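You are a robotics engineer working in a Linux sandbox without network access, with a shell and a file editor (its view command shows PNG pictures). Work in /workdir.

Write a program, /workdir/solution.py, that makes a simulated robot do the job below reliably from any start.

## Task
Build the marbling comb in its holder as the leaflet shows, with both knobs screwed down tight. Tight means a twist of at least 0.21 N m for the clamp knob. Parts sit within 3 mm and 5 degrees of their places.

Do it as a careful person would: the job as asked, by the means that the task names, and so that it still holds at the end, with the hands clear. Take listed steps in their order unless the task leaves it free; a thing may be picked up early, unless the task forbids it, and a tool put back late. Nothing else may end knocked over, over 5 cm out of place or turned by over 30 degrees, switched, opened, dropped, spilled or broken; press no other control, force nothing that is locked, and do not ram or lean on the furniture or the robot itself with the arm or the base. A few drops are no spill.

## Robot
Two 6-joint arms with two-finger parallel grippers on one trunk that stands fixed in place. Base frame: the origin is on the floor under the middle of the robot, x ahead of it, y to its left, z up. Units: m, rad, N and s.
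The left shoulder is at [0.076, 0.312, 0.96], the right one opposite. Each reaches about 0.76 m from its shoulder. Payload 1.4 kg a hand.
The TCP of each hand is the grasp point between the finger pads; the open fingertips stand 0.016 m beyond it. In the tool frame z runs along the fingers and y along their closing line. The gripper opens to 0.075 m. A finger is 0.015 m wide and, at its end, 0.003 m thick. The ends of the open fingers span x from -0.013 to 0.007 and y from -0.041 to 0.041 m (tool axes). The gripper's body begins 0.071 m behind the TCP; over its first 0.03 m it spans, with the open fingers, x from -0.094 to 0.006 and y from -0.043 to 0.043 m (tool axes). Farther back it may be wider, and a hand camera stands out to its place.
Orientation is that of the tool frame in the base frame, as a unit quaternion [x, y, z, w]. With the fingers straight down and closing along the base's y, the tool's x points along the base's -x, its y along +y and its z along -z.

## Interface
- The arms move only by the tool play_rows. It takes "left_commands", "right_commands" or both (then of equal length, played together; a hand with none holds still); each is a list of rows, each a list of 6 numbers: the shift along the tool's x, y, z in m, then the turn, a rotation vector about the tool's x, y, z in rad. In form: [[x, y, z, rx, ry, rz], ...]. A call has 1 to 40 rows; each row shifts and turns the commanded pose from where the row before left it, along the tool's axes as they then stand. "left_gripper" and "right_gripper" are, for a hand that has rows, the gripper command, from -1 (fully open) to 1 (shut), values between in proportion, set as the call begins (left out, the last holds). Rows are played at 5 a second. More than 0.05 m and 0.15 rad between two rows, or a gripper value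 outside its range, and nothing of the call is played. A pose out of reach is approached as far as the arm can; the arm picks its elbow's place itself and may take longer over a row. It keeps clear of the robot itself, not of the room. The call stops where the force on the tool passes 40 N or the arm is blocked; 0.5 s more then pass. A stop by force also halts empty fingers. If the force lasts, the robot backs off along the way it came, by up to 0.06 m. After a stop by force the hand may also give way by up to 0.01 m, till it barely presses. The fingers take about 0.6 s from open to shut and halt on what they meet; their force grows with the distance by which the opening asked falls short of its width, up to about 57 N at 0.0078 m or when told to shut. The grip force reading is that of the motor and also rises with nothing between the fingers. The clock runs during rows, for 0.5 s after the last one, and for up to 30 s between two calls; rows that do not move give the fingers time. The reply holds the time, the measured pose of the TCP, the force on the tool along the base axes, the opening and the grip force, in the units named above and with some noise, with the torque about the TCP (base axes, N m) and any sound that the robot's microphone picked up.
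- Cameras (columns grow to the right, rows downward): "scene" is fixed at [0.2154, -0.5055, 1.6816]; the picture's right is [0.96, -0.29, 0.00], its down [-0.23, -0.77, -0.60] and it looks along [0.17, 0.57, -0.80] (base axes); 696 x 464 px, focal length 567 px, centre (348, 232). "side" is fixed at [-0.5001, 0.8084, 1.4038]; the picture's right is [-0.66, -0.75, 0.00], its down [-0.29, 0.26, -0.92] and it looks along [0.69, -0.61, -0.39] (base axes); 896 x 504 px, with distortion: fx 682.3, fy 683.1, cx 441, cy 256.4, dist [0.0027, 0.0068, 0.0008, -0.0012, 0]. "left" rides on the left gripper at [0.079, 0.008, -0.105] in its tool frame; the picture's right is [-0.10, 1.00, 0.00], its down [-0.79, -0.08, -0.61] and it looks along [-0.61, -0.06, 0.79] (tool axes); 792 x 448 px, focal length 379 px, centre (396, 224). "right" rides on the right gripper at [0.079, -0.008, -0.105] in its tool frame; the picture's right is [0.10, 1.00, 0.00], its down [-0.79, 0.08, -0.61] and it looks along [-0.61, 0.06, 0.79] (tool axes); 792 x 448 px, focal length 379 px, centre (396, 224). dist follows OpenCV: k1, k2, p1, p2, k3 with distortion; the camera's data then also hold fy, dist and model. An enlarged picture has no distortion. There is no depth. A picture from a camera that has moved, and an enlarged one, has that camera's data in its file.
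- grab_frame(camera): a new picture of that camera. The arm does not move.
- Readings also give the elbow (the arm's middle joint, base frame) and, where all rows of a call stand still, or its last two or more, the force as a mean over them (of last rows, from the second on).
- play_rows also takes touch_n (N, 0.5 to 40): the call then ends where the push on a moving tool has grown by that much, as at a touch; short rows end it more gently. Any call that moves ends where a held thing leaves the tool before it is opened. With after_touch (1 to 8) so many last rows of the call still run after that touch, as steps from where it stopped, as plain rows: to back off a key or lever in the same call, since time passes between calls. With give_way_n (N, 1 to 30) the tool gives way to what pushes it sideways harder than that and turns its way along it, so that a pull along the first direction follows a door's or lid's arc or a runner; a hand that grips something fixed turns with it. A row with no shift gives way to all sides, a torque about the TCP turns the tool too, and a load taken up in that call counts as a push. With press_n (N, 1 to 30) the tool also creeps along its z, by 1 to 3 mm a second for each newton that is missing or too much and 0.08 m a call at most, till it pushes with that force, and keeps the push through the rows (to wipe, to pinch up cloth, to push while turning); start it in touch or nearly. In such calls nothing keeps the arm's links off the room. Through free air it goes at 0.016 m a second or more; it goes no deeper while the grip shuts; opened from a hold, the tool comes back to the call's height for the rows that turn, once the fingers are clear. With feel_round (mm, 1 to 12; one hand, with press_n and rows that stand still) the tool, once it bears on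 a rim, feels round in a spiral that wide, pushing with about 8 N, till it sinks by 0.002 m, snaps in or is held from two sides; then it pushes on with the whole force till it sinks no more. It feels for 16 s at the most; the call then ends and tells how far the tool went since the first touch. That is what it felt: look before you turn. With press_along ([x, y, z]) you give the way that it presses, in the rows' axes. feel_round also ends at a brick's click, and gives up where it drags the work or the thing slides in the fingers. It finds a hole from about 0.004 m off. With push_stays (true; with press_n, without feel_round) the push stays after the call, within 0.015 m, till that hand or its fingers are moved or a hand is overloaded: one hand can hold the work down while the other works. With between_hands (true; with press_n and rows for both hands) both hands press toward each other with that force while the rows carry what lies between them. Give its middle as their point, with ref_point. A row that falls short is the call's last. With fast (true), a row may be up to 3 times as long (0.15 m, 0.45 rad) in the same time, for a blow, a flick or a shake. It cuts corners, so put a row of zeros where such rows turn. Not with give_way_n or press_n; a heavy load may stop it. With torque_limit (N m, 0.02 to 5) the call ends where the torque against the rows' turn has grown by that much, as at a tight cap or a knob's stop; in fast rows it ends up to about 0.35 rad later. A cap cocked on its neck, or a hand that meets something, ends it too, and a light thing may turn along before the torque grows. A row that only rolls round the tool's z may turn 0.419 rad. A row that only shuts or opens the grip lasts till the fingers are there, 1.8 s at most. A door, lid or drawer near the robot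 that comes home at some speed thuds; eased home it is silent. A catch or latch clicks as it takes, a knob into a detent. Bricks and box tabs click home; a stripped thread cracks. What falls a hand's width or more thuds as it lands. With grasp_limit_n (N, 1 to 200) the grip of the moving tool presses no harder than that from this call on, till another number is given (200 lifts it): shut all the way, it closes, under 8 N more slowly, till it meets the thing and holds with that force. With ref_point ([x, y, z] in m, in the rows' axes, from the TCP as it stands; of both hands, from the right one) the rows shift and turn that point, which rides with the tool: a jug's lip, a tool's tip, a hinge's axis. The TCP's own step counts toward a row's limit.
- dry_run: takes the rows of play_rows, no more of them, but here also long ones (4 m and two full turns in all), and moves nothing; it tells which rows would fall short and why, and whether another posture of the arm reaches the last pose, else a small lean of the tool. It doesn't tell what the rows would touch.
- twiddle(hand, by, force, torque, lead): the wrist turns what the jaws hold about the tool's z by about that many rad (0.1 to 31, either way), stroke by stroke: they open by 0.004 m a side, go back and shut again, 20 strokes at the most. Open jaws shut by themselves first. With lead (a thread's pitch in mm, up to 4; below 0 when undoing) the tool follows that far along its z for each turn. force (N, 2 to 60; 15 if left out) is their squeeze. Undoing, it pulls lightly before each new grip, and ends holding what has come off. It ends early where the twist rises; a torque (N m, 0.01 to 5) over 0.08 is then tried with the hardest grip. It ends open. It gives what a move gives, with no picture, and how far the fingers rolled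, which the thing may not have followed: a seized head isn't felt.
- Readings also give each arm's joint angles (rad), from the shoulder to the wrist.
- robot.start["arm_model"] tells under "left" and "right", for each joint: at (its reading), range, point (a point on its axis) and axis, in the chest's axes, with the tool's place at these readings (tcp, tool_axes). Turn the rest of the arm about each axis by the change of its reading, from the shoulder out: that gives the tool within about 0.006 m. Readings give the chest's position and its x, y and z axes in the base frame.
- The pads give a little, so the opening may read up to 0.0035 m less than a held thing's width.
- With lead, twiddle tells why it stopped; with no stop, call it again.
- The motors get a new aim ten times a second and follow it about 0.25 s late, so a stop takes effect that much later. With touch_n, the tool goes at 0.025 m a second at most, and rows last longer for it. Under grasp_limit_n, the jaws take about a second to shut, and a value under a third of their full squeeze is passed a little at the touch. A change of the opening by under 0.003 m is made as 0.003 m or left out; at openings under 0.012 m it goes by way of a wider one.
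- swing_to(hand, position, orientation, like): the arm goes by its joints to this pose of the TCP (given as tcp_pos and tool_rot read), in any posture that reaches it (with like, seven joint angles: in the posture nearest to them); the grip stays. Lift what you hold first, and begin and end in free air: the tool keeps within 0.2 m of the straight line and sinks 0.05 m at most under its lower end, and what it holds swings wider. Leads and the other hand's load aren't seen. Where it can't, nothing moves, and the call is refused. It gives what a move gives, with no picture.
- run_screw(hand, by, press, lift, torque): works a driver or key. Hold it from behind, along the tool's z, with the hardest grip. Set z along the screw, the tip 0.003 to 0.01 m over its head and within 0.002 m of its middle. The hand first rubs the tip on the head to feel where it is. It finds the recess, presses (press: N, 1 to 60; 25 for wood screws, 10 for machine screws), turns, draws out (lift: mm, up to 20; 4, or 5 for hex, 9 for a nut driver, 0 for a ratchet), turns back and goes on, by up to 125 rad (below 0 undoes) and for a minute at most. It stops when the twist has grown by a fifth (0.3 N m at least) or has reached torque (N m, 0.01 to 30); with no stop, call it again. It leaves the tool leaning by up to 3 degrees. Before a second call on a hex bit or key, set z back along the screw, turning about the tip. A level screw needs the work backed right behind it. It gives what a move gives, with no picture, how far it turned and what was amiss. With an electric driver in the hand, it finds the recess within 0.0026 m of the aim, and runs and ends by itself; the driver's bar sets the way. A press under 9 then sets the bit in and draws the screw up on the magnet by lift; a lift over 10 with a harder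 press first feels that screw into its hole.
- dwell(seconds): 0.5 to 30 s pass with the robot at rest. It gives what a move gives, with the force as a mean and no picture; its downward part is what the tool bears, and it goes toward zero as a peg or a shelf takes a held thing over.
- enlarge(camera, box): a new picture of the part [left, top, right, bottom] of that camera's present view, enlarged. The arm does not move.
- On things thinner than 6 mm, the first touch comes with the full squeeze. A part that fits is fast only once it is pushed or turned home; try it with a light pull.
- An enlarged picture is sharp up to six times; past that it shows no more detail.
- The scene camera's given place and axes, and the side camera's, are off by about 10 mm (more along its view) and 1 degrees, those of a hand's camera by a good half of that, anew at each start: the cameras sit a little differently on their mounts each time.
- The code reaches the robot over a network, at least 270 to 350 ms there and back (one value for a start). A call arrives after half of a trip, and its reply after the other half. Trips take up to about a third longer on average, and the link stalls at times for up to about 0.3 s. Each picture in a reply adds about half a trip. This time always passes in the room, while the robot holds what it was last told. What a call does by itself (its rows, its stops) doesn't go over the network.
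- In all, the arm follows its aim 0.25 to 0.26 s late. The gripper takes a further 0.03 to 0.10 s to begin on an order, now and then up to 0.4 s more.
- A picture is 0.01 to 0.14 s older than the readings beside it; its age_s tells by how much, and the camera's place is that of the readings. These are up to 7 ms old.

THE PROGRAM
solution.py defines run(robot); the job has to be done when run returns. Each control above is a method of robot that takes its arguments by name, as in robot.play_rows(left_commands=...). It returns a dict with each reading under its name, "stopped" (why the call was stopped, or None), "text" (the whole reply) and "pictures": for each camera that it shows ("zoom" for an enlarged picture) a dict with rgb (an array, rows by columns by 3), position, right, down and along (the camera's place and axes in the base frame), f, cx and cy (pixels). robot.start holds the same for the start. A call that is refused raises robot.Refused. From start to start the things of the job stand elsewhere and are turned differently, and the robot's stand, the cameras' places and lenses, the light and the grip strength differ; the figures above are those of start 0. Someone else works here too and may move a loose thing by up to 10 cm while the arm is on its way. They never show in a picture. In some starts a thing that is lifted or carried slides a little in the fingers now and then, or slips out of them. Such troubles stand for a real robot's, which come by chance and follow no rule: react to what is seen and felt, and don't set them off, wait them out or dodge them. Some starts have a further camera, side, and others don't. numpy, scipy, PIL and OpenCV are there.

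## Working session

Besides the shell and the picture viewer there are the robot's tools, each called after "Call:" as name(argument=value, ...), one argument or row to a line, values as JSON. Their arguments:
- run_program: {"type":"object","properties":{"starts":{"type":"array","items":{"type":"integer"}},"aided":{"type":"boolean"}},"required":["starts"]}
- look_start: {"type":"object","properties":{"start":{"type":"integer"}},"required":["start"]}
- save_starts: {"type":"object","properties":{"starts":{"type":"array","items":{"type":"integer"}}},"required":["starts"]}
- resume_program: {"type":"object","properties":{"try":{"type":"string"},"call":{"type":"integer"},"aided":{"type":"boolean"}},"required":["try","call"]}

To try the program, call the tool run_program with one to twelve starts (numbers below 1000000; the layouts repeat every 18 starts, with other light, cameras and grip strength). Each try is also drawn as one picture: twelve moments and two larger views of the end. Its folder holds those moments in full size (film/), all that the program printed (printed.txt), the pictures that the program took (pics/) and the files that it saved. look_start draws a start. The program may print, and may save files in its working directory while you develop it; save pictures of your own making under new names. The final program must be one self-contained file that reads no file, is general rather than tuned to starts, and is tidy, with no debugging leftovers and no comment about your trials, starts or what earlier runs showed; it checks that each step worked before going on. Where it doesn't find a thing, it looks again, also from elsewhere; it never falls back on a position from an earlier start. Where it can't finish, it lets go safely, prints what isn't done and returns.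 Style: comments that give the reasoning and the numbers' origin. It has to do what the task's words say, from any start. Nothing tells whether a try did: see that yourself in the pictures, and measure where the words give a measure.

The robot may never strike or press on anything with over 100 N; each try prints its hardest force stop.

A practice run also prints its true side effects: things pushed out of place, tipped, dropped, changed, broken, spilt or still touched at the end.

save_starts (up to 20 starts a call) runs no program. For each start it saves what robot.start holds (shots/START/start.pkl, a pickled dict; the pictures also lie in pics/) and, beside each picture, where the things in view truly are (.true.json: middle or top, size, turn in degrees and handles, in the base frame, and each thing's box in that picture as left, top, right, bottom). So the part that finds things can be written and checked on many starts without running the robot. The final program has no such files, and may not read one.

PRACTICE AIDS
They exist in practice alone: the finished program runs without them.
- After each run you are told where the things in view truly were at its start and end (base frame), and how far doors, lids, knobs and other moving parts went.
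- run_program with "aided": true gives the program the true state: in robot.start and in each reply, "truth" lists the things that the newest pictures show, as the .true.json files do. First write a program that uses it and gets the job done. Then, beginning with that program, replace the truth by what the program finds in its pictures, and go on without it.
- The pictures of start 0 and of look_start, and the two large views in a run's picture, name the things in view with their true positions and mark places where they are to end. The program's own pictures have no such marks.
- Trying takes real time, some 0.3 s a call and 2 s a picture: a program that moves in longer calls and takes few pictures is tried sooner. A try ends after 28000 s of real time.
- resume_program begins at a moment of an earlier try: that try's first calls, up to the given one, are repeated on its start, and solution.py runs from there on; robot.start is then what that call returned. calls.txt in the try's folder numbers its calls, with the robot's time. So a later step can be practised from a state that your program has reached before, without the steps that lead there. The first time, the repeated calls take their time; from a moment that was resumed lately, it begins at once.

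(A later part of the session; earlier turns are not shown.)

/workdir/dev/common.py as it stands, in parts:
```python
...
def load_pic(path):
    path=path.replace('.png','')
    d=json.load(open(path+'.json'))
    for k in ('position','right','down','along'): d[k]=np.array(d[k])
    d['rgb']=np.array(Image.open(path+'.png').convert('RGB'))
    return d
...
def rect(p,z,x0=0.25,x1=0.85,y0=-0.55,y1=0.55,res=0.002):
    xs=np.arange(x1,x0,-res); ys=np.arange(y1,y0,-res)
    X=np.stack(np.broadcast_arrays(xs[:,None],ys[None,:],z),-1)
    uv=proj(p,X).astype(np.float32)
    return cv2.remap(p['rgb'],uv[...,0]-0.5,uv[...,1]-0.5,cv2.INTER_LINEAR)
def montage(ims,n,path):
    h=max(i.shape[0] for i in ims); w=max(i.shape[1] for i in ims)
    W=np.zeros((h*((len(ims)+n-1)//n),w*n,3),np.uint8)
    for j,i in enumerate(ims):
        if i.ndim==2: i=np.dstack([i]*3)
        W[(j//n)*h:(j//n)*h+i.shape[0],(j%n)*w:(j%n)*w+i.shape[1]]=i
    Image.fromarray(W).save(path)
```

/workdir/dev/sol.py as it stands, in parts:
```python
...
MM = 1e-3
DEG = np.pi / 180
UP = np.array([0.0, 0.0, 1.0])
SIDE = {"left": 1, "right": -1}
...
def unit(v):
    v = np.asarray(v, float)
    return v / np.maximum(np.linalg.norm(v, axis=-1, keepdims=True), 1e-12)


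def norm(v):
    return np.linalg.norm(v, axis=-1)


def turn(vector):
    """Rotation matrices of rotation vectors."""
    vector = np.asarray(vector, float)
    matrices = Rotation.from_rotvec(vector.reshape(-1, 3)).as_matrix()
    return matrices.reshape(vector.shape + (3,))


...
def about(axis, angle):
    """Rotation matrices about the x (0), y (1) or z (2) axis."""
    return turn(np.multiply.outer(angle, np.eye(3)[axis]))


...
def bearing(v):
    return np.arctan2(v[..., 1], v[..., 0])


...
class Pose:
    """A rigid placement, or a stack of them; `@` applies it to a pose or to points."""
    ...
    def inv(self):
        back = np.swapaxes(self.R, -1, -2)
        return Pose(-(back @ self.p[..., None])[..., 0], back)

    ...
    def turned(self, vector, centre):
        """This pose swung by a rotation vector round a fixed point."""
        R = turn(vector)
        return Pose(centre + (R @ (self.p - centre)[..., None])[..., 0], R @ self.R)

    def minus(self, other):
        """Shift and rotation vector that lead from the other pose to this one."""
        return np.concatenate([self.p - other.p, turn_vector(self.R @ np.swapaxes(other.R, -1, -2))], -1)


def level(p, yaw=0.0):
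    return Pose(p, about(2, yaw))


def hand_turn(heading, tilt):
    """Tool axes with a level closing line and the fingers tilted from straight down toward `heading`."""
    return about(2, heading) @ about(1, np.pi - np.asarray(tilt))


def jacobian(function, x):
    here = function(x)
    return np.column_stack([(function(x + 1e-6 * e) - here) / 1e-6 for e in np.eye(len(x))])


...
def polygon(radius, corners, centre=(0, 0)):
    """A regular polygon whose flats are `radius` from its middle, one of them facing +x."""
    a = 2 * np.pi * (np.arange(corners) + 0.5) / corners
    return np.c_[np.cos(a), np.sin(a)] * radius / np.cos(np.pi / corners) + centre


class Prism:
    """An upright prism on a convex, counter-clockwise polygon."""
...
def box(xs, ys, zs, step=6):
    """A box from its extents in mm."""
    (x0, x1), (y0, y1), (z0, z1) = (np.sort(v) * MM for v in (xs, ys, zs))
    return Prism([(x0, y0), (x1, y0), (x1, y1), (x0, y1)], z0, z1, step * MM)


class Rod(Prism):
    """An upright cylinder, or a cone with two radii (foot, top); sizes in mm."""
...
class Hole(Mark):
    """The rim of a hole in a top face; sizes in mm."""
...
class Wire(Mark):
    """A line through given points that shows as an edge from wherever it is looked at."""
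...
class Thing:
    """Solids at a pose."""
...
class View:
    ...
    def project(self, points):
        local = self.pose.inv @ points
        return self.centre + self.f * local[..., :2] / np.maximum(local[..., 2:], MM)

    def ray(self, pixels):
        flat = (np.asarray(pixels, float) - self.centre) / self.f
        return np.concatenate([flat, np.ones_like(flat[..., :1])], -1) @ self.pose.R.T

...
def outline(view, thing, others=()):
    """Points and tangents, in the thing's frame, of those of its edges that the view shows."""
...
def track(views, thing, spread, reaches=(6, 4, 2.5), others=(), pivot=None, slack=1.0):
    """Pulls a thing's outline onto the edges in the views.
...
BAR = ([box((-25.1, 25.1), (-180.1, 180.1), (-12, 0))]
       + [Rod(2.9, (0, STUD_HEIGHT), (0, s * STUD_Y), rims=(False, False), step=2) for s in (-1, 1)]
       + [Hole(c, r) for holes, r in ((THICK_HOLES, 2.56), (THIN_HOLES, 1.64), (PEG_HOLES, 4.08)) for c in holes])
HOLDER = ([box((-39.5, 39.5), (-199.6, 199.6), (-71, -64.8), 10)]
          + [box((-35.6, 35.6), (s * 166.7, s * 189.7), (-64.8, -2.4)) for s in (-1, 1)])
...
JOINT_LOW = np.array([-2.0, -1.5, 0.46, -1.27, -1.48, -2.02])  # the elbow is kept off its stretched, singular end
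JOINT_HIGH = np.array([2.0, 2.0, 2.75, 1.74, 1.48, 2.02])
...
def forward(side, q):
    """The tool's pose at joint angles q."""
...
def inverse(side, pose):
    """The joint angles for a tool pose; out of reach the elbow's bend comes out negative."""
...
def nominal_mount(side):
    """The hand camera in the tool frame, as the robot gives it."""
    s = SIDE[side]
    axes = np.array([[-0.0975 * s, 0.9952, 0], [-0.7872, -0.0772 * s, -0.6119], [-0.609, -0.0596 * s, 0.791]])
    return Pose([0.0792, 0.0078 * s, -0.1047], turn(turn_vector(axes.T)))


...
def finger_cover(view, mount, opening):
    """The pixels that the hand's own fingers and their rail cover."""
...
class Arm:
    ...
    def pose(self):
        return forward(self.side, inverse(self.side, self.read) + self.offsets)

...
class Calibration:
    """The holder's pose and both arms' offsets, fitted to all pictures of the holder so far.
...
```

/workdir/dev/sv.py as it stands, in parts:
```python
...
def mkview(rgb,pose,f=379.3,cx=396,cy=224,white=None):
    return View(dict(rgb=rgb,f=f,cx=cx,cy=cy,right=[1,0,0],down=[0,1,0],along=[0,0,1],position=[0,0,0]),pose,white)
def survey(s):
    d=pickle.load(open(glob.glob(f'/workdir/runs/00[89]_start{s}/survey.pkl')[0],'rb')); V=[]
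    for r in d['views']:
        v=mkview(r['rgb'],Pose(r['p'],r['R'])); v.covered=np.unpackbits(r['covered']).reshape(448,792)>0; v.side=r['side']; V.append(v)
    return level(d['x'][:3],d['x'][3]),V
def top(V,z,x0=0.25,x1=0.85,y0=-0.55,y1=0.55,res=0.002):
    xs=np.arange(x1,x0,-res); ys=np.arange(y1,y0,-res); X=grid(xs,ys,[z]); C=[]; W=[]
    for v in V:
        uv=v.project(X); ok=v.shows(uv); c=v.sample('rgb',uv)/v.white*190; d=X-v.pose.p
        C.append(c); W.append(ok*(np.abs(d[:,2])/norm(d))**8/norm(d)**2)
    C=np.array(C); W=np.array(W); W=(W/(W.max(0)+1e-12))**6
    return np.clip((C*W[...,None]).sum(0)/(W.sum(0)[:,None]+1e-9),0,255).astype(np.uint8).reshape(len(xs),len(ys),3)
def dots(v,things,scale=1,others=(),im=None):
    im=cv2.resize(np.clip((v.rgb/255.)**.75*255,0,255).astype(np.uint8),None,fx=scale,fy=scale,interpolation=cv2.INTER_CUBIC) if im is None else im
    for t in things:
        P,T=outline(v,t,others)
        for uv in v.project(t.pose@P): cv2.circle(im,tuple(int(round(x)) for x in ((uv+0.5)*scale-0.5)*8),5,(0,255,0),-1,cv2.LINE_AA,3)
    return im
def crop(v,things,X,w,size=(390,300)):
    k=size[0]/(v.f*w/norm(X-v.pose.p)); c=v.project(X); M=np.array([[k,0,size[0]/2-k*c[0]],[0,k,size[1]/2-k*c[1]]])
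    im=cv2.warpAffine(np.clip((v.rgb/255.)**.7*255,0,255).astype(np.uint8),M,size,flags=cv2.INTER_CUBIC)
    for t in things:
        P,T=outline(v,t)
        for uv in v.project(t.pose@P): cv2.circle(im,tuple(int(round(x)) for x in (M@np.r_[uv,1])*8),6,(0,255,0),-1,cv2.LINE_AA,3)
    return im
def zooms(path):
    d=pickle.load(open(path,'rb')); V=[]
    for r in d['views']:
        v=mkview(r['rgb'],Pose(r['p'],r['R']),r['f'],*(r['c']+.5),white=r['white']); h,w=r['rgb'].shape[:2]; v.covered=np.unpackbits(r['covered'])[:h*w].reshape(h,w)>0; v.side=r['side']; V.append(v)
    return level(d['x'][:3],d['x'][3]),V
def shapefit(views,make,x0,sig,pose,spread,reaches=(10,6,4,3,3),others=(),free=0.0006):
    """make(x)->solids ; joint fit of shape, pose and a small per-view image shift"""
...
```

View /workdir/v/a.png

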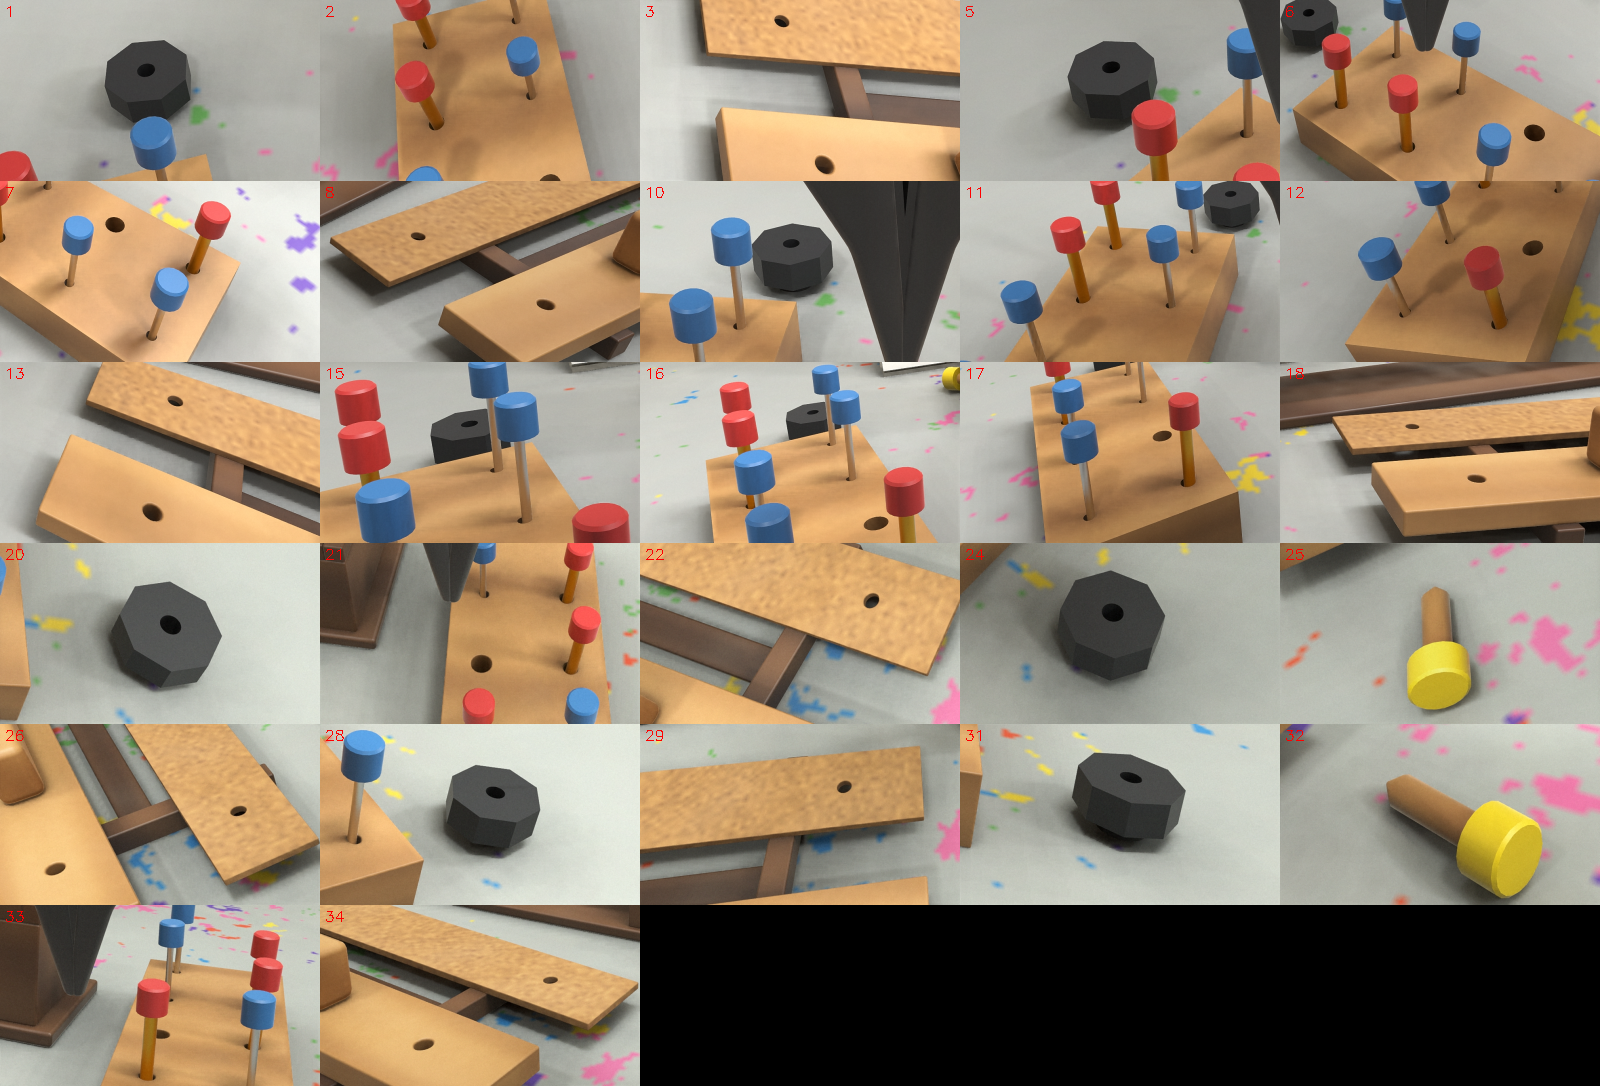

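```bash
cd /workdir/dev; cat > t17.py <<'E'
from sv import *
H,V=zooms('../runs/010_start0/zooms.pkl')
def tri(obs):
    A=np.zeros((3,3)); b=np.zeros(3)
    for i,(u,w) in obs:
        v=V[i]; d=unit(v.ray([791-(u%320)*2.475,447-(w%181)*2.475])); M=np.eye(3)-np.outer(d,d); A+=M; b+=M@v.pose.p
    return np.linalg.solve(A,b)
def show(th,sh,ids,X,w):
    out=[]
    for i,s in zip(ids,sh):
        v=V[i]; c=v.centre.copy(); v.centre=c+s; out.append(crop(v,[th],X,w)[::-1,::-1]); v.centre=c
    return out
if __name__=='__main__':
    ims=[]
    K=tri([(20,(170,624)),(24,(1112,612)),(28,(495,792)),(31,(1131,777))]); print(K)
    ids=[20,24,28,31]; vs=[V[i] for i in ids]
    mk=lambda x:[Prism(polygon(x[0]*MM,8),-x[1]*MM,0,MM),Hole((0,0,0),x[2]),Prism(polygon(x[3]*MM,8),-x[4]*MM,-x[1]*MM,MM)]
    best=max(np.arange(0,45,5),key=lambda a:track(vs,Thing('',mk([16,12,3.1,11,18]),level(K,a*DEG)),[MM]*3+[1e-4,1e-4,.05],slack=3).share)
    th,sh=shapefit(vs,mk,[16,12,3.1,11,18],[2,2,.5,2,2],level(K,best*DEG),[MM]*3+[1e-3,1e-3,.1]); ims+=show(th,sh,ids,K-[0,0,.006],.05)
    P=tri([(28,(362,740)),(21,(483,548))]); 
    P=tri([(16,(903,475)),(17,(1184,400)),(7,(213,214)),(12,(1484,258))]); print(P)
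    ids=[16,17,7,12]; vs=[V[i] for i in ids]
    mk=lambda x:[Rod(x[0],(-x[1],-x[2])),Rod((x[0],x[0]-x[2]),(-x[2],0),rims=(False,True)),Rod(x[3],(-42,-x[1]),rims=(False,False))]
    th,sh=shapefit(vs,mk,[6,10,.8,2.5],[.5,1,.3,.3],Pose(P),[MM]*3+[.05,.05,1e-4]); ims+=show(th,sh,ids,P-[0,0,.015],.06)
    P=tri([(10,(731,226)),(15,(517,400)),(11,(1162,233)),(2,(522,47))]); print(P)
    ids=[10,15,11,2]; vs=[V[i] for i in ids]
    th,sh=shapefit(vs,mk,[6,10,.8,1.5],[.5,1,.3,.3],Pose(P),[MM]*3+[.05,.05,1e-4]); ims+=show(th,sh,ids,P-[0,0,.015],.06)
    P=tri([(25,(1439,691)),(32,(1516,860))]); T=tri([(25,(1435,590)),(32,(1387,783))]); print(P,T,norm(P-T))
    z=unit(P-T); R=turn(unit(np.cross(UP,z))*np.arccos(z[2]))
    mk=lambda x:[Rod(x[0],(-x[1],-x[2])),Rod((x[0],x[0]-x[2]),(-x[2],0),rims=(False,True)),Rod(x[3],(-x[4],-x[1]),rims=(False,False)),Rod((x[6],x[3]),(-x[5],-x[4]),rims=(False,False),step=.5)]
    ids=[25,32]; vs=[V[i] for i in ids]
    th,sh=shapefit(vs,mk,[8,10,1,4,38,43,.7],[.5,1,.3,.3,2,1,.5],Pose(P,R),[MM]*3+[.05,.05,.05],free=.0002); ims+=show(th,sh,ids,(P+T)/2,.06); print(th.pose.R[:,2])
    montage(ims,4,'../v/a.png')
E
python t17.py
```

```text
[ 0.4705 -0.3521  0.7609]
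share 0.94 x [14.74 12.05  3.28 13.31 18.45] p [ 0.4708 -0.3522  0.7604] rot [-0.   0.  14.6]
[0.3779 0.2728 0.8038]
share 0.93 x [ 5.95 10.26 -0.01  2.46] p [0.3773 0.2727 0.8041] rot [2.1 0.1 0. ]
[0.4592 0.2873 0.8092]
share 0.33 x [7.39 9.69 0.2  2.02] p [0.4594 0.2865 0.8103] rot [2.1 3.2 0. ]
[ 0.3389 -0.2438  0.7516] [ 0.3564 -0.2061  0.7457] 0.04197705946457906
share 0.98 x [ 7.97 11.04  0.82  3.95 37.94 42.81  0.63] p [ 0.3389 -0.2444  0.7521] rot [ 74.  -34.1   0.2]
[-0.4125 -0.8989  0.1477]
```

View /workdir/v/a.png

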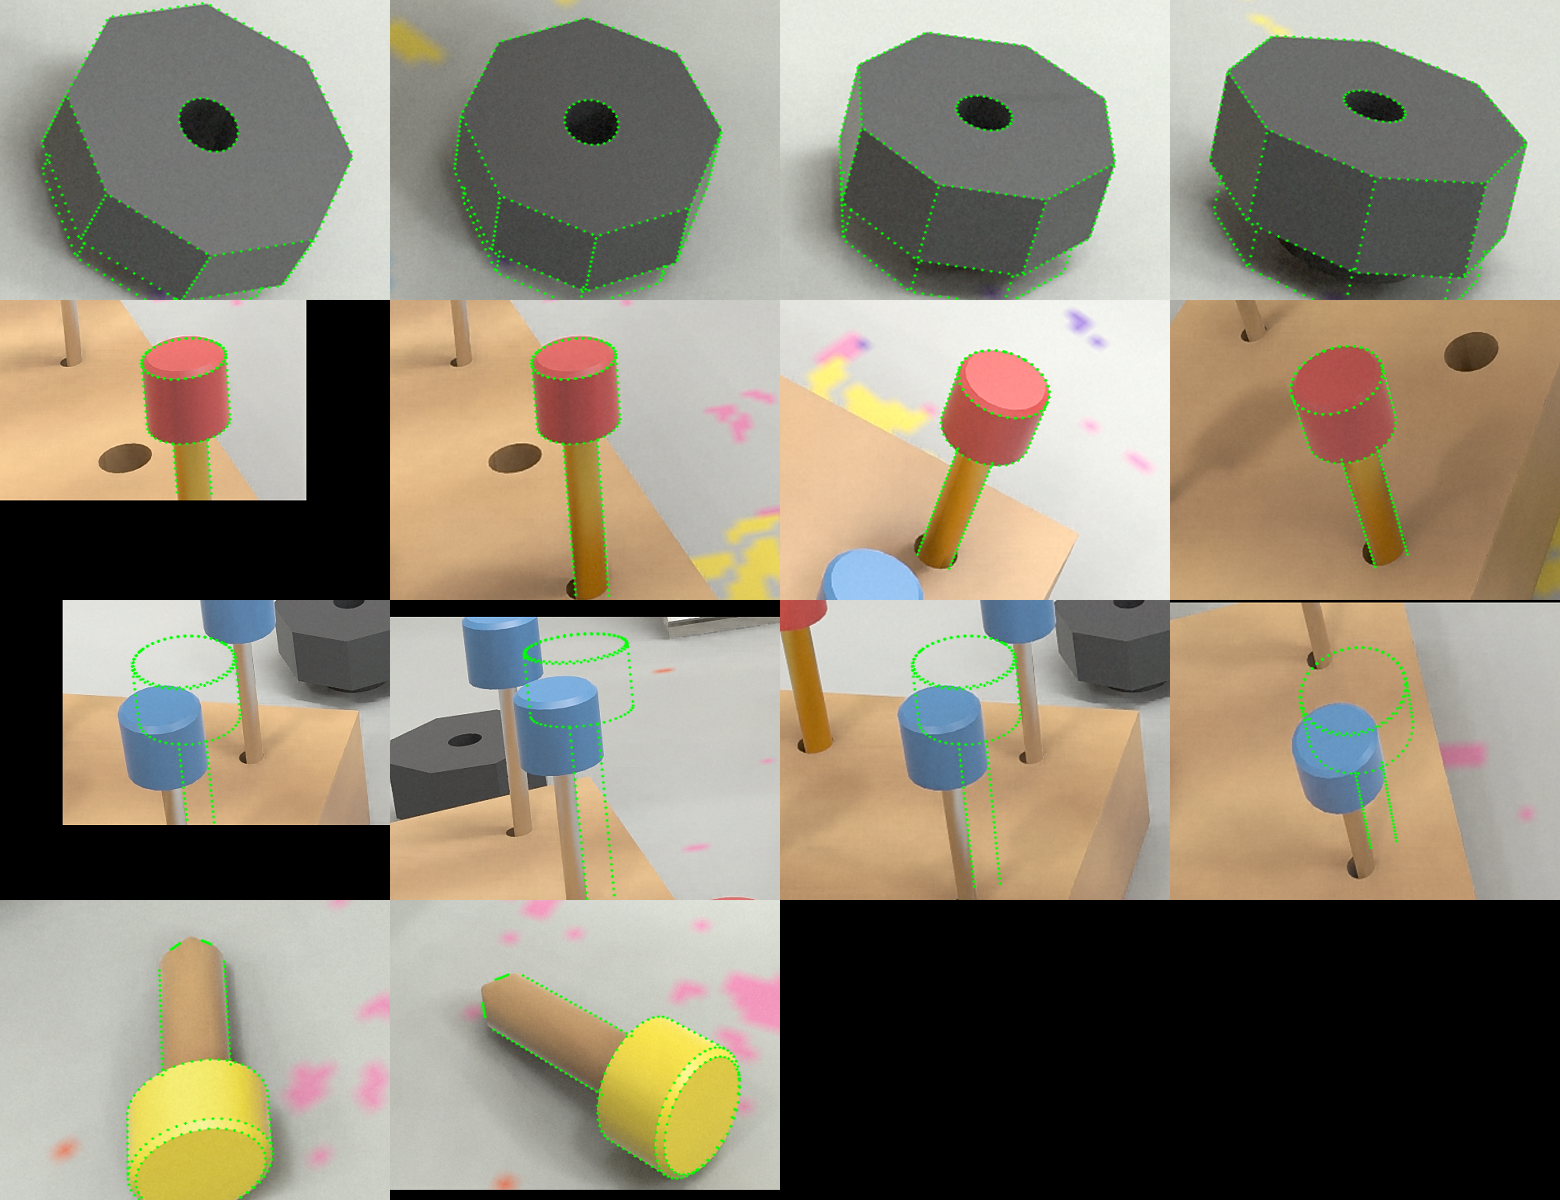

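```bash
cd /workdir/dev; cat > t18.py <<'E'
from t17 import *
ims=[]
K=np.array([0.4708,-0.3522,0.7604]); ids=[28,31]; vs=[V[i] for i in ids]
mk=lambda x:[Prism(polygon(14.78*MM,8),-12*MM,0,MM),Hole((0,0,0),3.28),Rod(x[0],(-x[1],-12),rims=(True,False))]
th,sh=shapefit(vs,mk,[9,20],[2,.5],level(K,14.6*DEG),[MM]*3+[1e-3,1e-3,.1]); ims+=show(th,sh,ids,K-[0,0,.006],.05)
P=tri([(15,(517,400)),(11,(1162,233)),(2,(522,47))]); ids=[15,11]; vs=[V[i] for i in ids]
mk=lambda x:[Rod(x[0],(-x[1],-x[2])),Rod((x[0],x[0]-x[2]),(-x[2],0),rims=(False,True)),Rod(x[3],(-42,-x[1]),rims=(False,False))]
th,sh=shapefit(vs,mk,[6,11,.8,1.5],[.5,1,.1,.3],Pose(P),[MM]*3+[.05,.05,1e-4]); ims+=show(th,sh,ids,P-[0,0,.015],.06)
a=tri([(3,(781,21)),(8,(418,236)),(13,(175,401)),(18,(1412,426))]); b=tri([(22,(871,600)),(26,(238,811)),(29,(844,787)),(34,(550,980))]); print(a,b,norm(a-b))
ids=[3,8,13,18,22,26,29,34]; vs=[V[i] for i in ids]
mk=lambda x:[box((-x[0],x[0]),(-x[1],x[1]),(-x[2],0),2)]+[Hole((0,s*x[3],0),x[4]) for s in (-1,1)]
cork,sh=shapefit(vs,mk,[22,168,4,128,3.5],[1,2,1,1,1],level((a+b)/2,bearing(a-b)-np.pi/2),[MM]*3+[.01,.01,.01]); ims+=show(cork,sh[:2],ids[:2],a,.11)+show(cork,sh[6:],ids[6:],b,.11)
a=tri([(3,(824,164)),(8,(545,304)),(13,(152,512)),(18,(1476,478))]); b=tri([(26,(55,869)),(34,(423,1044))]); print(a,b,norm(a-b))
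ids=[3,8,13,18,26,34]+[i for i,v in enumerate(V) if v.f<400]; vs=[V[i] for i in ids]
mk=lambda x:[box((-x[0],x[0]),(-x[1],x[1]),(-x[2],0),2)]+[Hole((0,s*x[3],0),x[4]) for s in (-1,1)]+[box((-x[5],x[5]),(-x[6],x[6]),(0,x[7]),3)]
clamp,sh=shapefit(vs,mk,[22,168,10,128,3.5,7.5,72,25],[1,2,1,1,1,1,4,3],level((a+b)/2,bearing(a-b)-np.pi/2),[MM]*3+[.01,.01,.01]); ims+=show(clamp,sh[2:4],ids[2:4],a,.11)+show(clamp,sh[[7,12]],[ids[7],ids[12]],(a+b)/2,.25)
mid=level((cork.pose.p+clamp.pose.p)/2*[1,1,0]+[0,0,cork.pose.p[2]-.004],cork.pose.yaw); print(mid.inv@cork.pose.p,mid.inv@clamp.pose.p)
mk=lambda x:[box((-x[0],x[0]),(s*x[1],s*x[2]),(-x[3],0),2) for s in (-1,1)]+[box((-x[4],x[4]),(-x[1],x[1]),(-x[3],-x[5]),4)]
ids=[3,8,13,18,22,26,29,34]+[i for i,v in enumerate(V) if v.f<400]; vs=[V[i] for i in ids]
rack,sh=shapefit(vs,mk,[72,95,106,14,10,10],[5,4,4,1,3,2],mid,[MM]*3+[.001,.001,.01],others=[cork,clamp],reaches=(14,10,6,4,3),free=.0003); ims+=show(rack,sh[[1,5,9,14]],[ids[k] for k in (1,5,9,14)],mid.p,.3)
montage(ims,4,'../v/a.png')
E
python t18.py
```

```text
share 0.95 x [11.13 20.24] p [ 0.4707 -0.3525  0.7607] rot [-0.   0.  14.6]
share 0.96 x [ 5.97 11.07  0.8   1.49] p [0.4559 0.2895 0.8048] rot [2.1 0.1 0. ]
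[0.4794 0.1004 0.7556] [ 0.4266 -0.1528  0.7576] 0.2586071853309079
share 0.97 x [ 21.91 169.15   3.51 129.36   3.63] p [ 0.4531 -0.0259  0.7571] rot [ -0.1   0.  -11.4]
[0.4053 0.1152 0.7636] [ 0.352  -0.1383  0.7662] 0.2591038333644493
share 0.94 x [ 21.83 168.76  11.27 129.     3.63   8.52  73.84  26.51] p [ 0.3791 -0.0109  0.7645] rot [ -0.1  -0.1 -11.5]
[0.0378 0.     0.004 ] [-0.0378 -0.      0.0114]
share 0.92 x [ 63.45  95.7  107.29  11.11   7.79   8.12] p [ 0.4156 -0.0184  0.7526] rot [ -0.2   0.1 -11.5]
```

View /workdir/v/a.png

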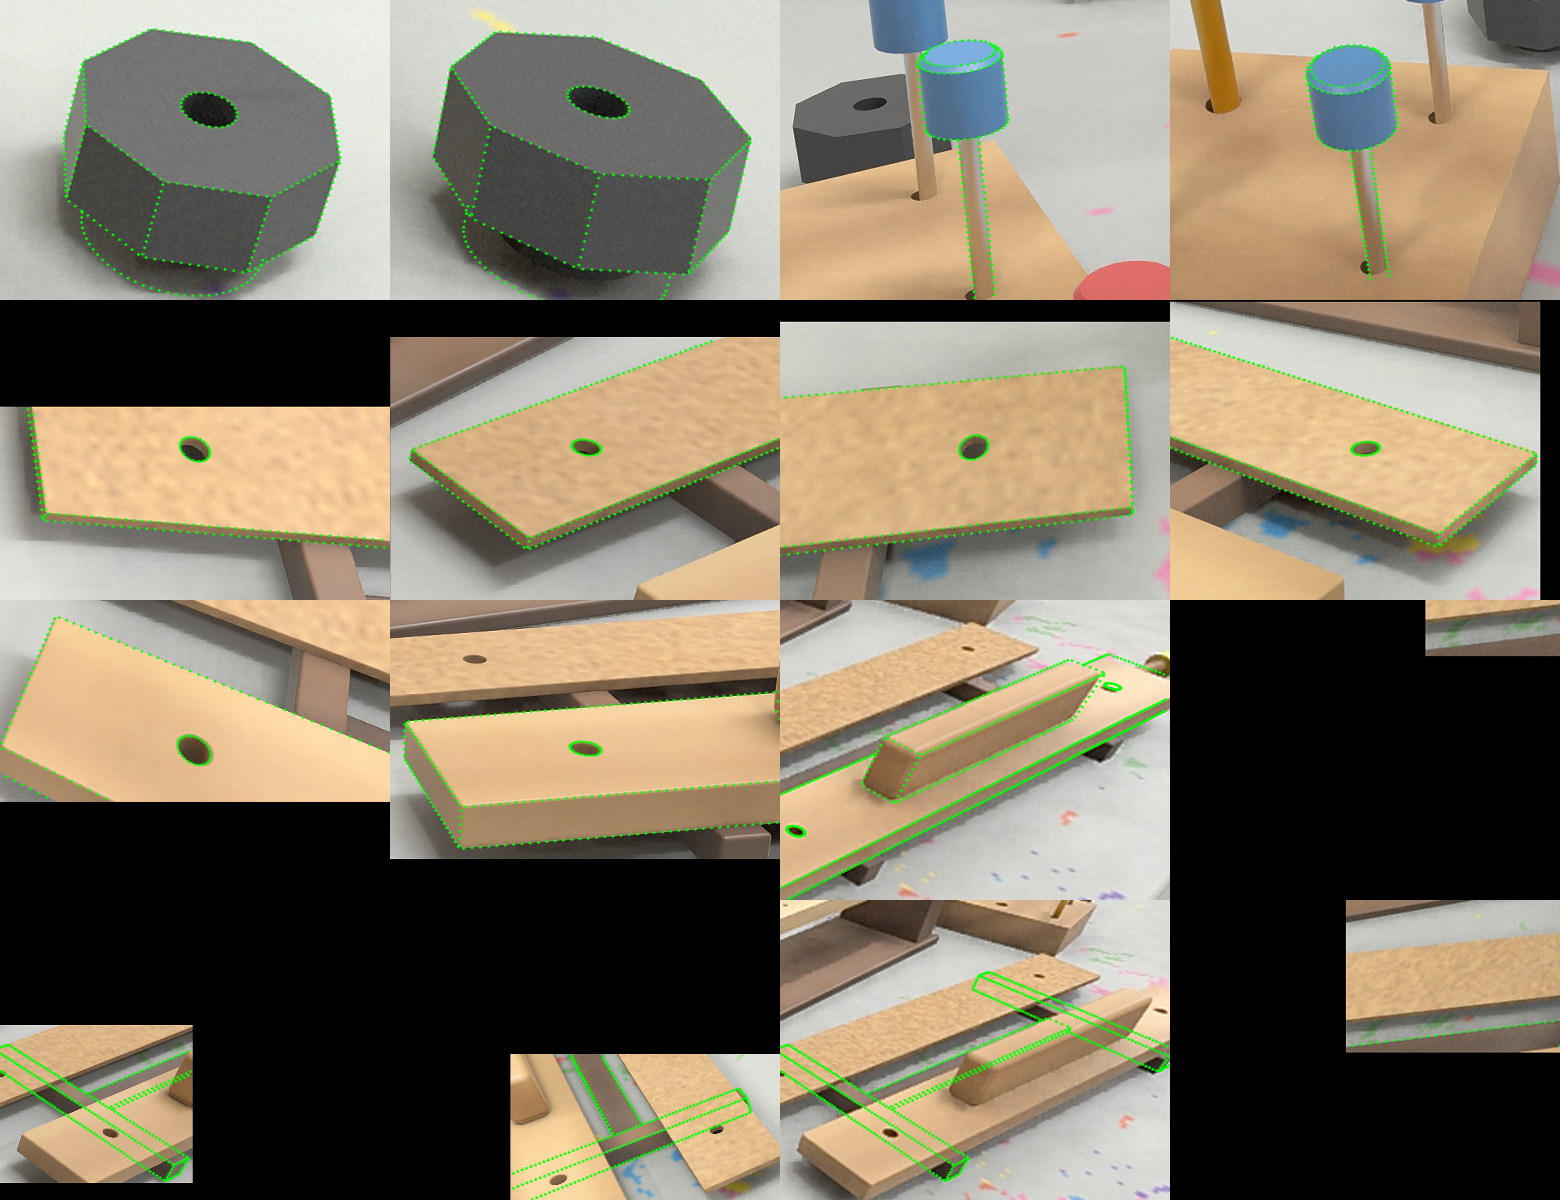

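```bash
cd /workdir/dev; cat > t18.py <<'E'
from t17 import *
ims=[]
K=np.array([0.4708,-0.3522,0.7604]); ids=[28,31]; vs=[V[i] for i in ids]
mk=lambda x:[Prism(polygon(14.78*MM,8),-12*MM,0,MM),Hole((0,0,0),3.28),Rod(x[0],(-x[1],-12),rims=(True,False))]
th,sh=shapefit(vs,mk,[8.5,18],[1,.2],level(K,14.6*DEG),[MM]*3+[1e-3,1e-3,.1],reaches=(5,3,3)); ims+=show(th,sh,ids,K-[0,0,.006],.05)
a=np.array([0.3773,0.2727,0]); b=np.array([0.4559,0.2895,0]); d=unit(b-a); n=np.cross(UP,d)
ids=[0,4,9,14,2,6,7,11,12,16,17]; vs=[V[i] for i in ids]
mk=lambda x:[box((-x[0],x[0]),(-x[1],x[1]),(-x[2],0),3),Hole((x[3],x[4],0),x[5])]
th,sh=shapefit(vs,mk,[80,40,23,-20,-20,4.5],[4,3,2,2,2,.5],level(a+.06*d+.02*n+[0,0,.763],bearing(d)),[3*MM]*3+[.001,.001,.02],reaches=(14,10,6,4,3)); ims+=show(th,sh[:2],ids[:2],th.pose.p,.25)
print(th.pose.inv@np.array([[0.3773,0.2727,0.8041],[0.4559,0.2895,0.8048]]))
H,S=survey(0)
for i in (1,3,4,5,8,10,11,12):
    ims.append(cv2.resize(S[i].rgb[::-1,::-1].copy(),(390,221),interpolation=cv2.INTER_AREA))
montage(ims,4,'../v/a.png')
def tri2(obs):
    A=np.zeros((3,3)); b=np.zeros(3)
    for i,(u,w) in obs:
        v=S[i]; d=unit(v.ray([791-(u%396)*2,447-(w%224)*2])); M=np.eye(3)-np.outer(d,d); A+=M; b+=M@v.pose.p
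    return np.linalg.solve(A,b)
print('BL',tri2([(1,(436,164)),(3,(1270,170)),(4,(130,425)),(5,(449,443)),(8,(77,545))]))
print('BR',tri2([(11,(1406,612)),(10,(1090,540)),(12,(279,850)),(1,(634,127))]))
print('TL',tri2([(12,(140,718)),(10,(1046,462)),(5,(408,256)),(11,(1403,476))]))
print('TR',tri2([(12,(292,720)),(11,(1493,500)),(10,(1120,463))]))
E
python t18.py
```

```text
share 0.97 x [ 8.04 17.98] p [ 0.4707 -0.3525  0.7607] rot [-0.   0.  14.6]
share 0.76 x [ 75.83  38.77  25.87 -19.97 -17.22   4.59] p [0.4317 0.3042 0.7666] rot [ 0.   0.1 11.9]
[[-0.0598 -0.0195  0.0374]
 [ 0.0206 -0.0193  0.0382]]
BL [0.6362 0.2732 0.7658]
BR [ 0.6655 -0.1754  0.7861]
TL [0.9138 0.2824 0.9689]
TR [ 0.7449 -0.187   1.0003]
```

View /workdir/v/a.png

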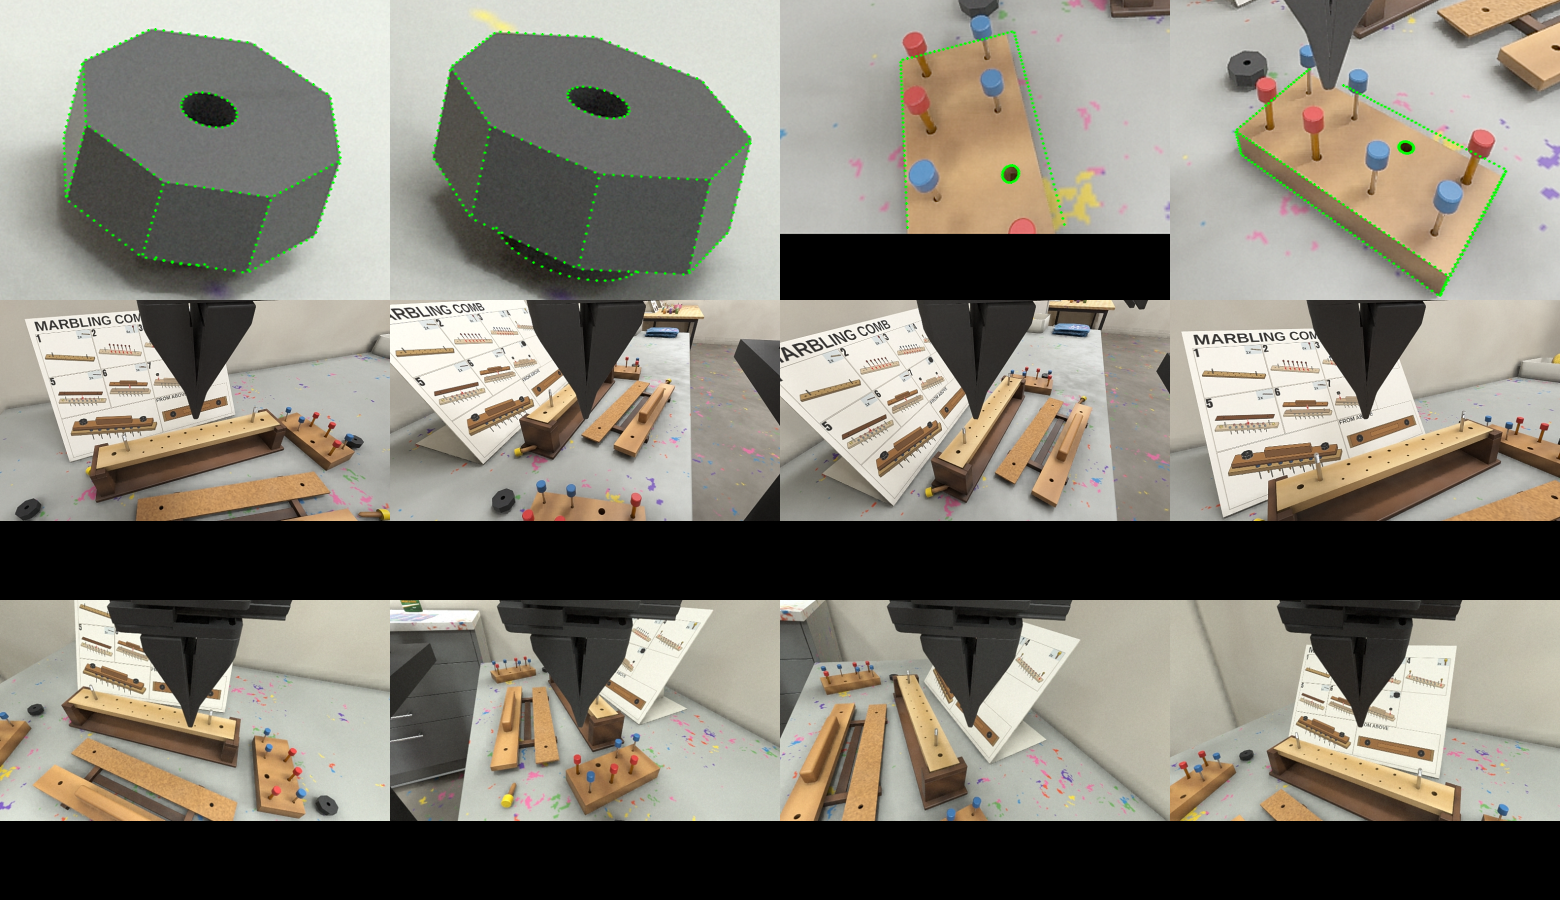

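```bash
cd /workdir/dev; cat > t16.py <<'E'
from sv import *
H,S=survey(0)
ims=[]
for i in (1,3,4,5,8,10,11,12):
    ims.append(cv2.putText(top([S[i]],0.74,x0=.5,x1=.95,y0=-.3,y1=.4,res=.0018),str(i),(4,16),0,.5,(255,0,0)))
p=load_pic('../runs/008_start0/pics/000_scene'); ims.append(rect(p,.74,.5,.95,-.3,.4,.0018))
montage(ims,3,'../v/a.png')
E
python t16.py
```

```text
(no output)
```

View /workdir/v/a.png

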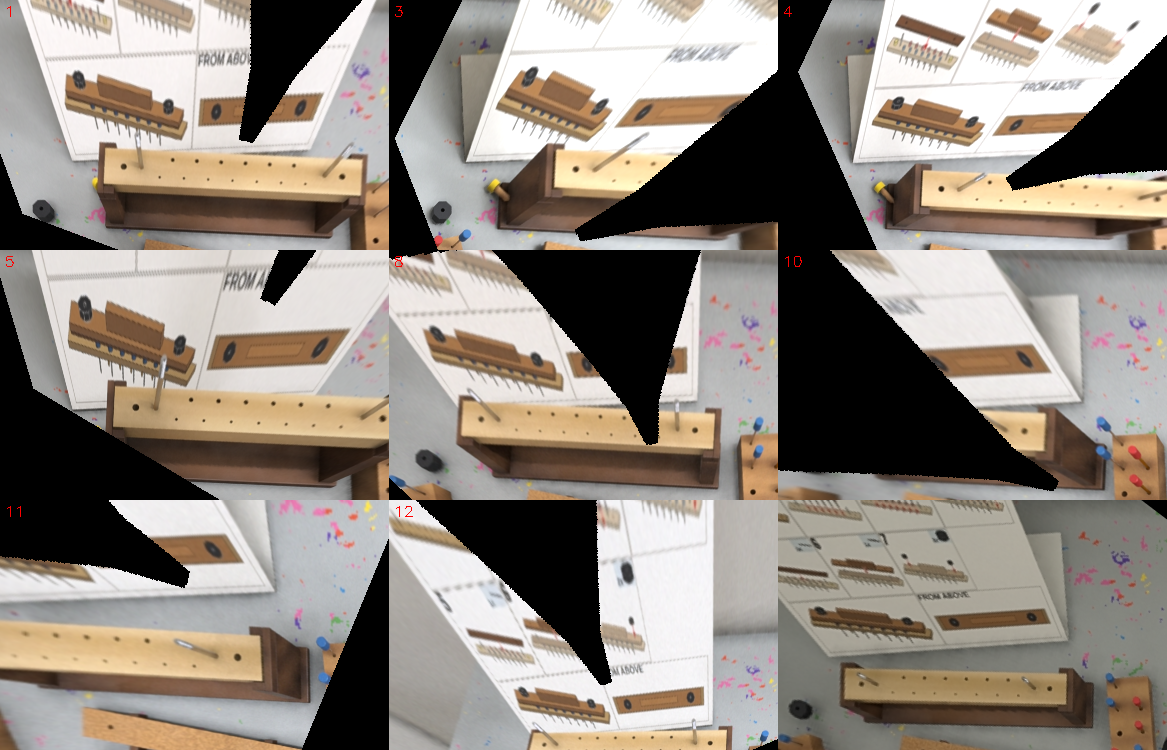

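```bash
cd /workdir/dev; cat > t19.py <<'E'
from sv import *
H,S=survey(0)
ids=[1,3,4,5,8,10]; vs=[S[i] for i in ids]; hold=Thing('h',BAR+HOLDER,H)
def mk(x):
    w,h,a=x[0]*MM,x[1]*MM,x[2]*DEG; t=np.array([np.sin(a),0,np.cos(a)])*h; y=np.array([0,w,0])
    return [Wire(np.array([y,-y,t-y,t+y,y]),6*MM),Wire(np.array([-y+[x[3]*MM-.04,0,0],-y+[x[3]*MM,0,0],-y+[x[3]*MM,.04,0]]),3*MM)]
P=level([.668,.06,.741],2*DEG)
best=max(((track(vs,Thing('',mk([208,h,a,190])[:1],P),[2*MM]*2+[.001,.001,.001,.01],others=[hold]).share,h,a) for h in (297,320,345,370) for a in np.arange(15,46,2.5))); print(best)
th,sh=shapefit(vs,mk,[208,best[1],best[2],190],[4,20,3,5],P,[3*MM]*2+[.001,.001,.001,.02],others=[hold],reaches=(14,10,6,4,3))
montage([dots(v,[th])[::-1,::-1] for v in vs[:4]],2,'../v/a.png')
E
python t19.py
```

```text
(0.810204081632653, 370, np.float64(30.0))
share 0.84 x [210.28 370.    29.7  191.13] p [0.6639 0.0575 0.7442] rot [-0.1  0.   2.5]
```

View /workdir/v/a.png

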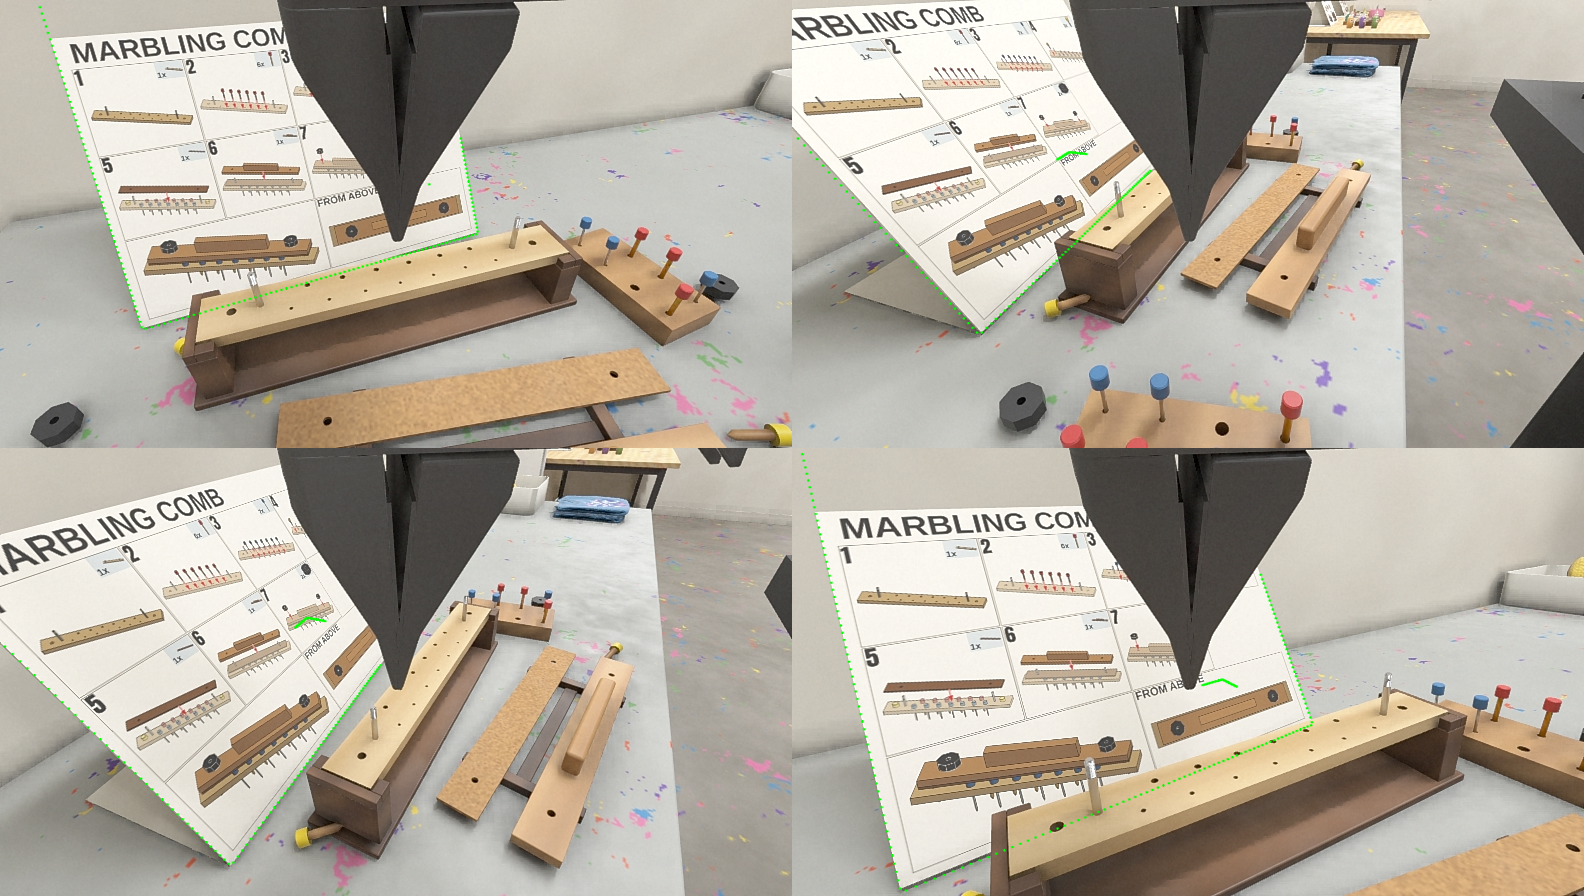

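```bash
cd /workdir/dev; cat > t20.py <<'E'
from sv import *
import sys
rng=np.random.default_rng(0)
H=level([.62,0,.811]); hold=Thing('h',BAR+HOLDER,H)
def spot(side,x,y,z,heading,tilt,roll=0):
    s=SIDE[side]; return Pose([x,s*y,z],hand_turn(-s*heading*DEG,tilt*DEG)@about(2,s*roll*DEG))
def lee(side,T): q=inverse(side,T); return np.minimum(q-JOINT_LOW,JOINT_HIGH-q).min(-1)
x0=Calibration.USUAL.copy(); x0[:4]=.62,0,.811,0
def cam(side,q,x):
    o=x[4:16] if side=='left' else x[16:]
    return level(x[:3],x[3]).inv@forward(side,q+o[:6])@nominal_mount(side)@Pose(o[6:9],turn(o[9:]))
blank=np.zeros((448,792,3),np.uint8)+100; cov={}
def info(side,T):
    v=mkview(blank,T@nominal_mount(side),white=np.ones(3))
    if side not in cov: cov[side]=finger_cover(v,nominal_mount(side),0)
    v.covered=cov[side]; p,t=outline(v,hold)
    if len(p)<350: return None
    q=inverse(side,T); c0=cam(side,q,x0); J=jacobian(lambda x:cam(side,q,x).minus(c0),x0)
    W=H@p; al=unit(v.project(W+1e-4*t)-v.project(W)); n=np.c_[-al[:,1],al[:,0]]
    G=jacobian(lambda d:(v.project(H.turned(d[3:],v.pose.p)@p+d[:3])*n).sum(1),np.zeros(6))
    return J.T@np.linalg.inv(4*np.linalg.inv(G.T@G*.7)+Calibration.NOISE)@J
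tests=[]
for side in SIDE:
    while len(tests)<(25 if side=='left' else 50):
        p=[rng.uniform(.32,.7),rng.uniform(0,.42),.78]; T=spot(side,*p,rng.uniform(-40,50),rng.uniform(-20,45))
        if lee(side,T)>.1:
            q=inverse(side,T); X=(T@nominal_mount(side)).inv@(T@[0,0,.07]); tests.append(jacobian(lambda x:cam(side,q,x)@X,x0))
tests=np.array(tests)
def metric(A): C=np.linalg.inv(A); return np.sqrt(np.einsum('nij,jk,nik->i',tests,C,tests)/len(tests))/MM
def both(p):
    r=[info(s,spot(s,*p)) for s in SIDE]; return None if any(v is None for v in r) else r[0]+r[1]
A0=np.diag(Calibration.SPREAD**-2.)
if __name__=='__main__':
    e6=[(0.42,0.10,1.0,10,24),(0.33,0.10,0.98,-10,28),(0.44,0.32,0.95,60,28),(.54,.1,.93,20,38),(0.36,0.28,0.93,15,40)]
    print('e6',metric(A0+sum(v for v in map(both,e6) if v is not None)))
    C=[]
    while len(C)<500:
        p=(rng.uniform(.2,.6),rng.uniform(0,.45),rng.uniform(.89,1.1),rng.uniform(-40,90),rng.uniform(-5,55),rng.choice([0,0,-40,40]))
        T=spot('left',*p)
        if lee('left',T)<.3 or (T@nominal_mount('left')).p[2]<.92: continue
        I=both(p)
        if I is not None: C.append((p,I))
    A=A0+both(e6[0])
    for k in range(7):
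        p,I=min(C,key=lambda c:norm(metric(A+c[1]))); A=A+I; print(np.round(p,2),metric(A))
E
python t20.py
```

```text
e6 [1.1701 0.7375 0.795 ]
[ 0.51  0.38  0.93 33.91 51.27  0.  ] [1.5461 1.0968 1.0022]
[ 0.56  0.13  0.91  7.54 47.78  0.  ] [1.0585 0.7716 0.7604]
[  0.31   0.1    0.93  12.07  50.18 -40.  ] [0.8847 0.6781 0.7023]
[ 0.56  0.19  0.89 67.96 35.69 40.  ] [0.7982 0.6098 0.6246]
[  0.25   0.38   1.06 -22.38  46.99  40.  ] [0.7225 0.5451 0.5789]
[  0.45   0.1    0.9   66.29  45.76 -40.  ] [0.6484 0.509  0.5239]
[  0.55   0.15   0.9  -39.11  42.71  40.  ] [0.6072 0.4696 0.4718]
```

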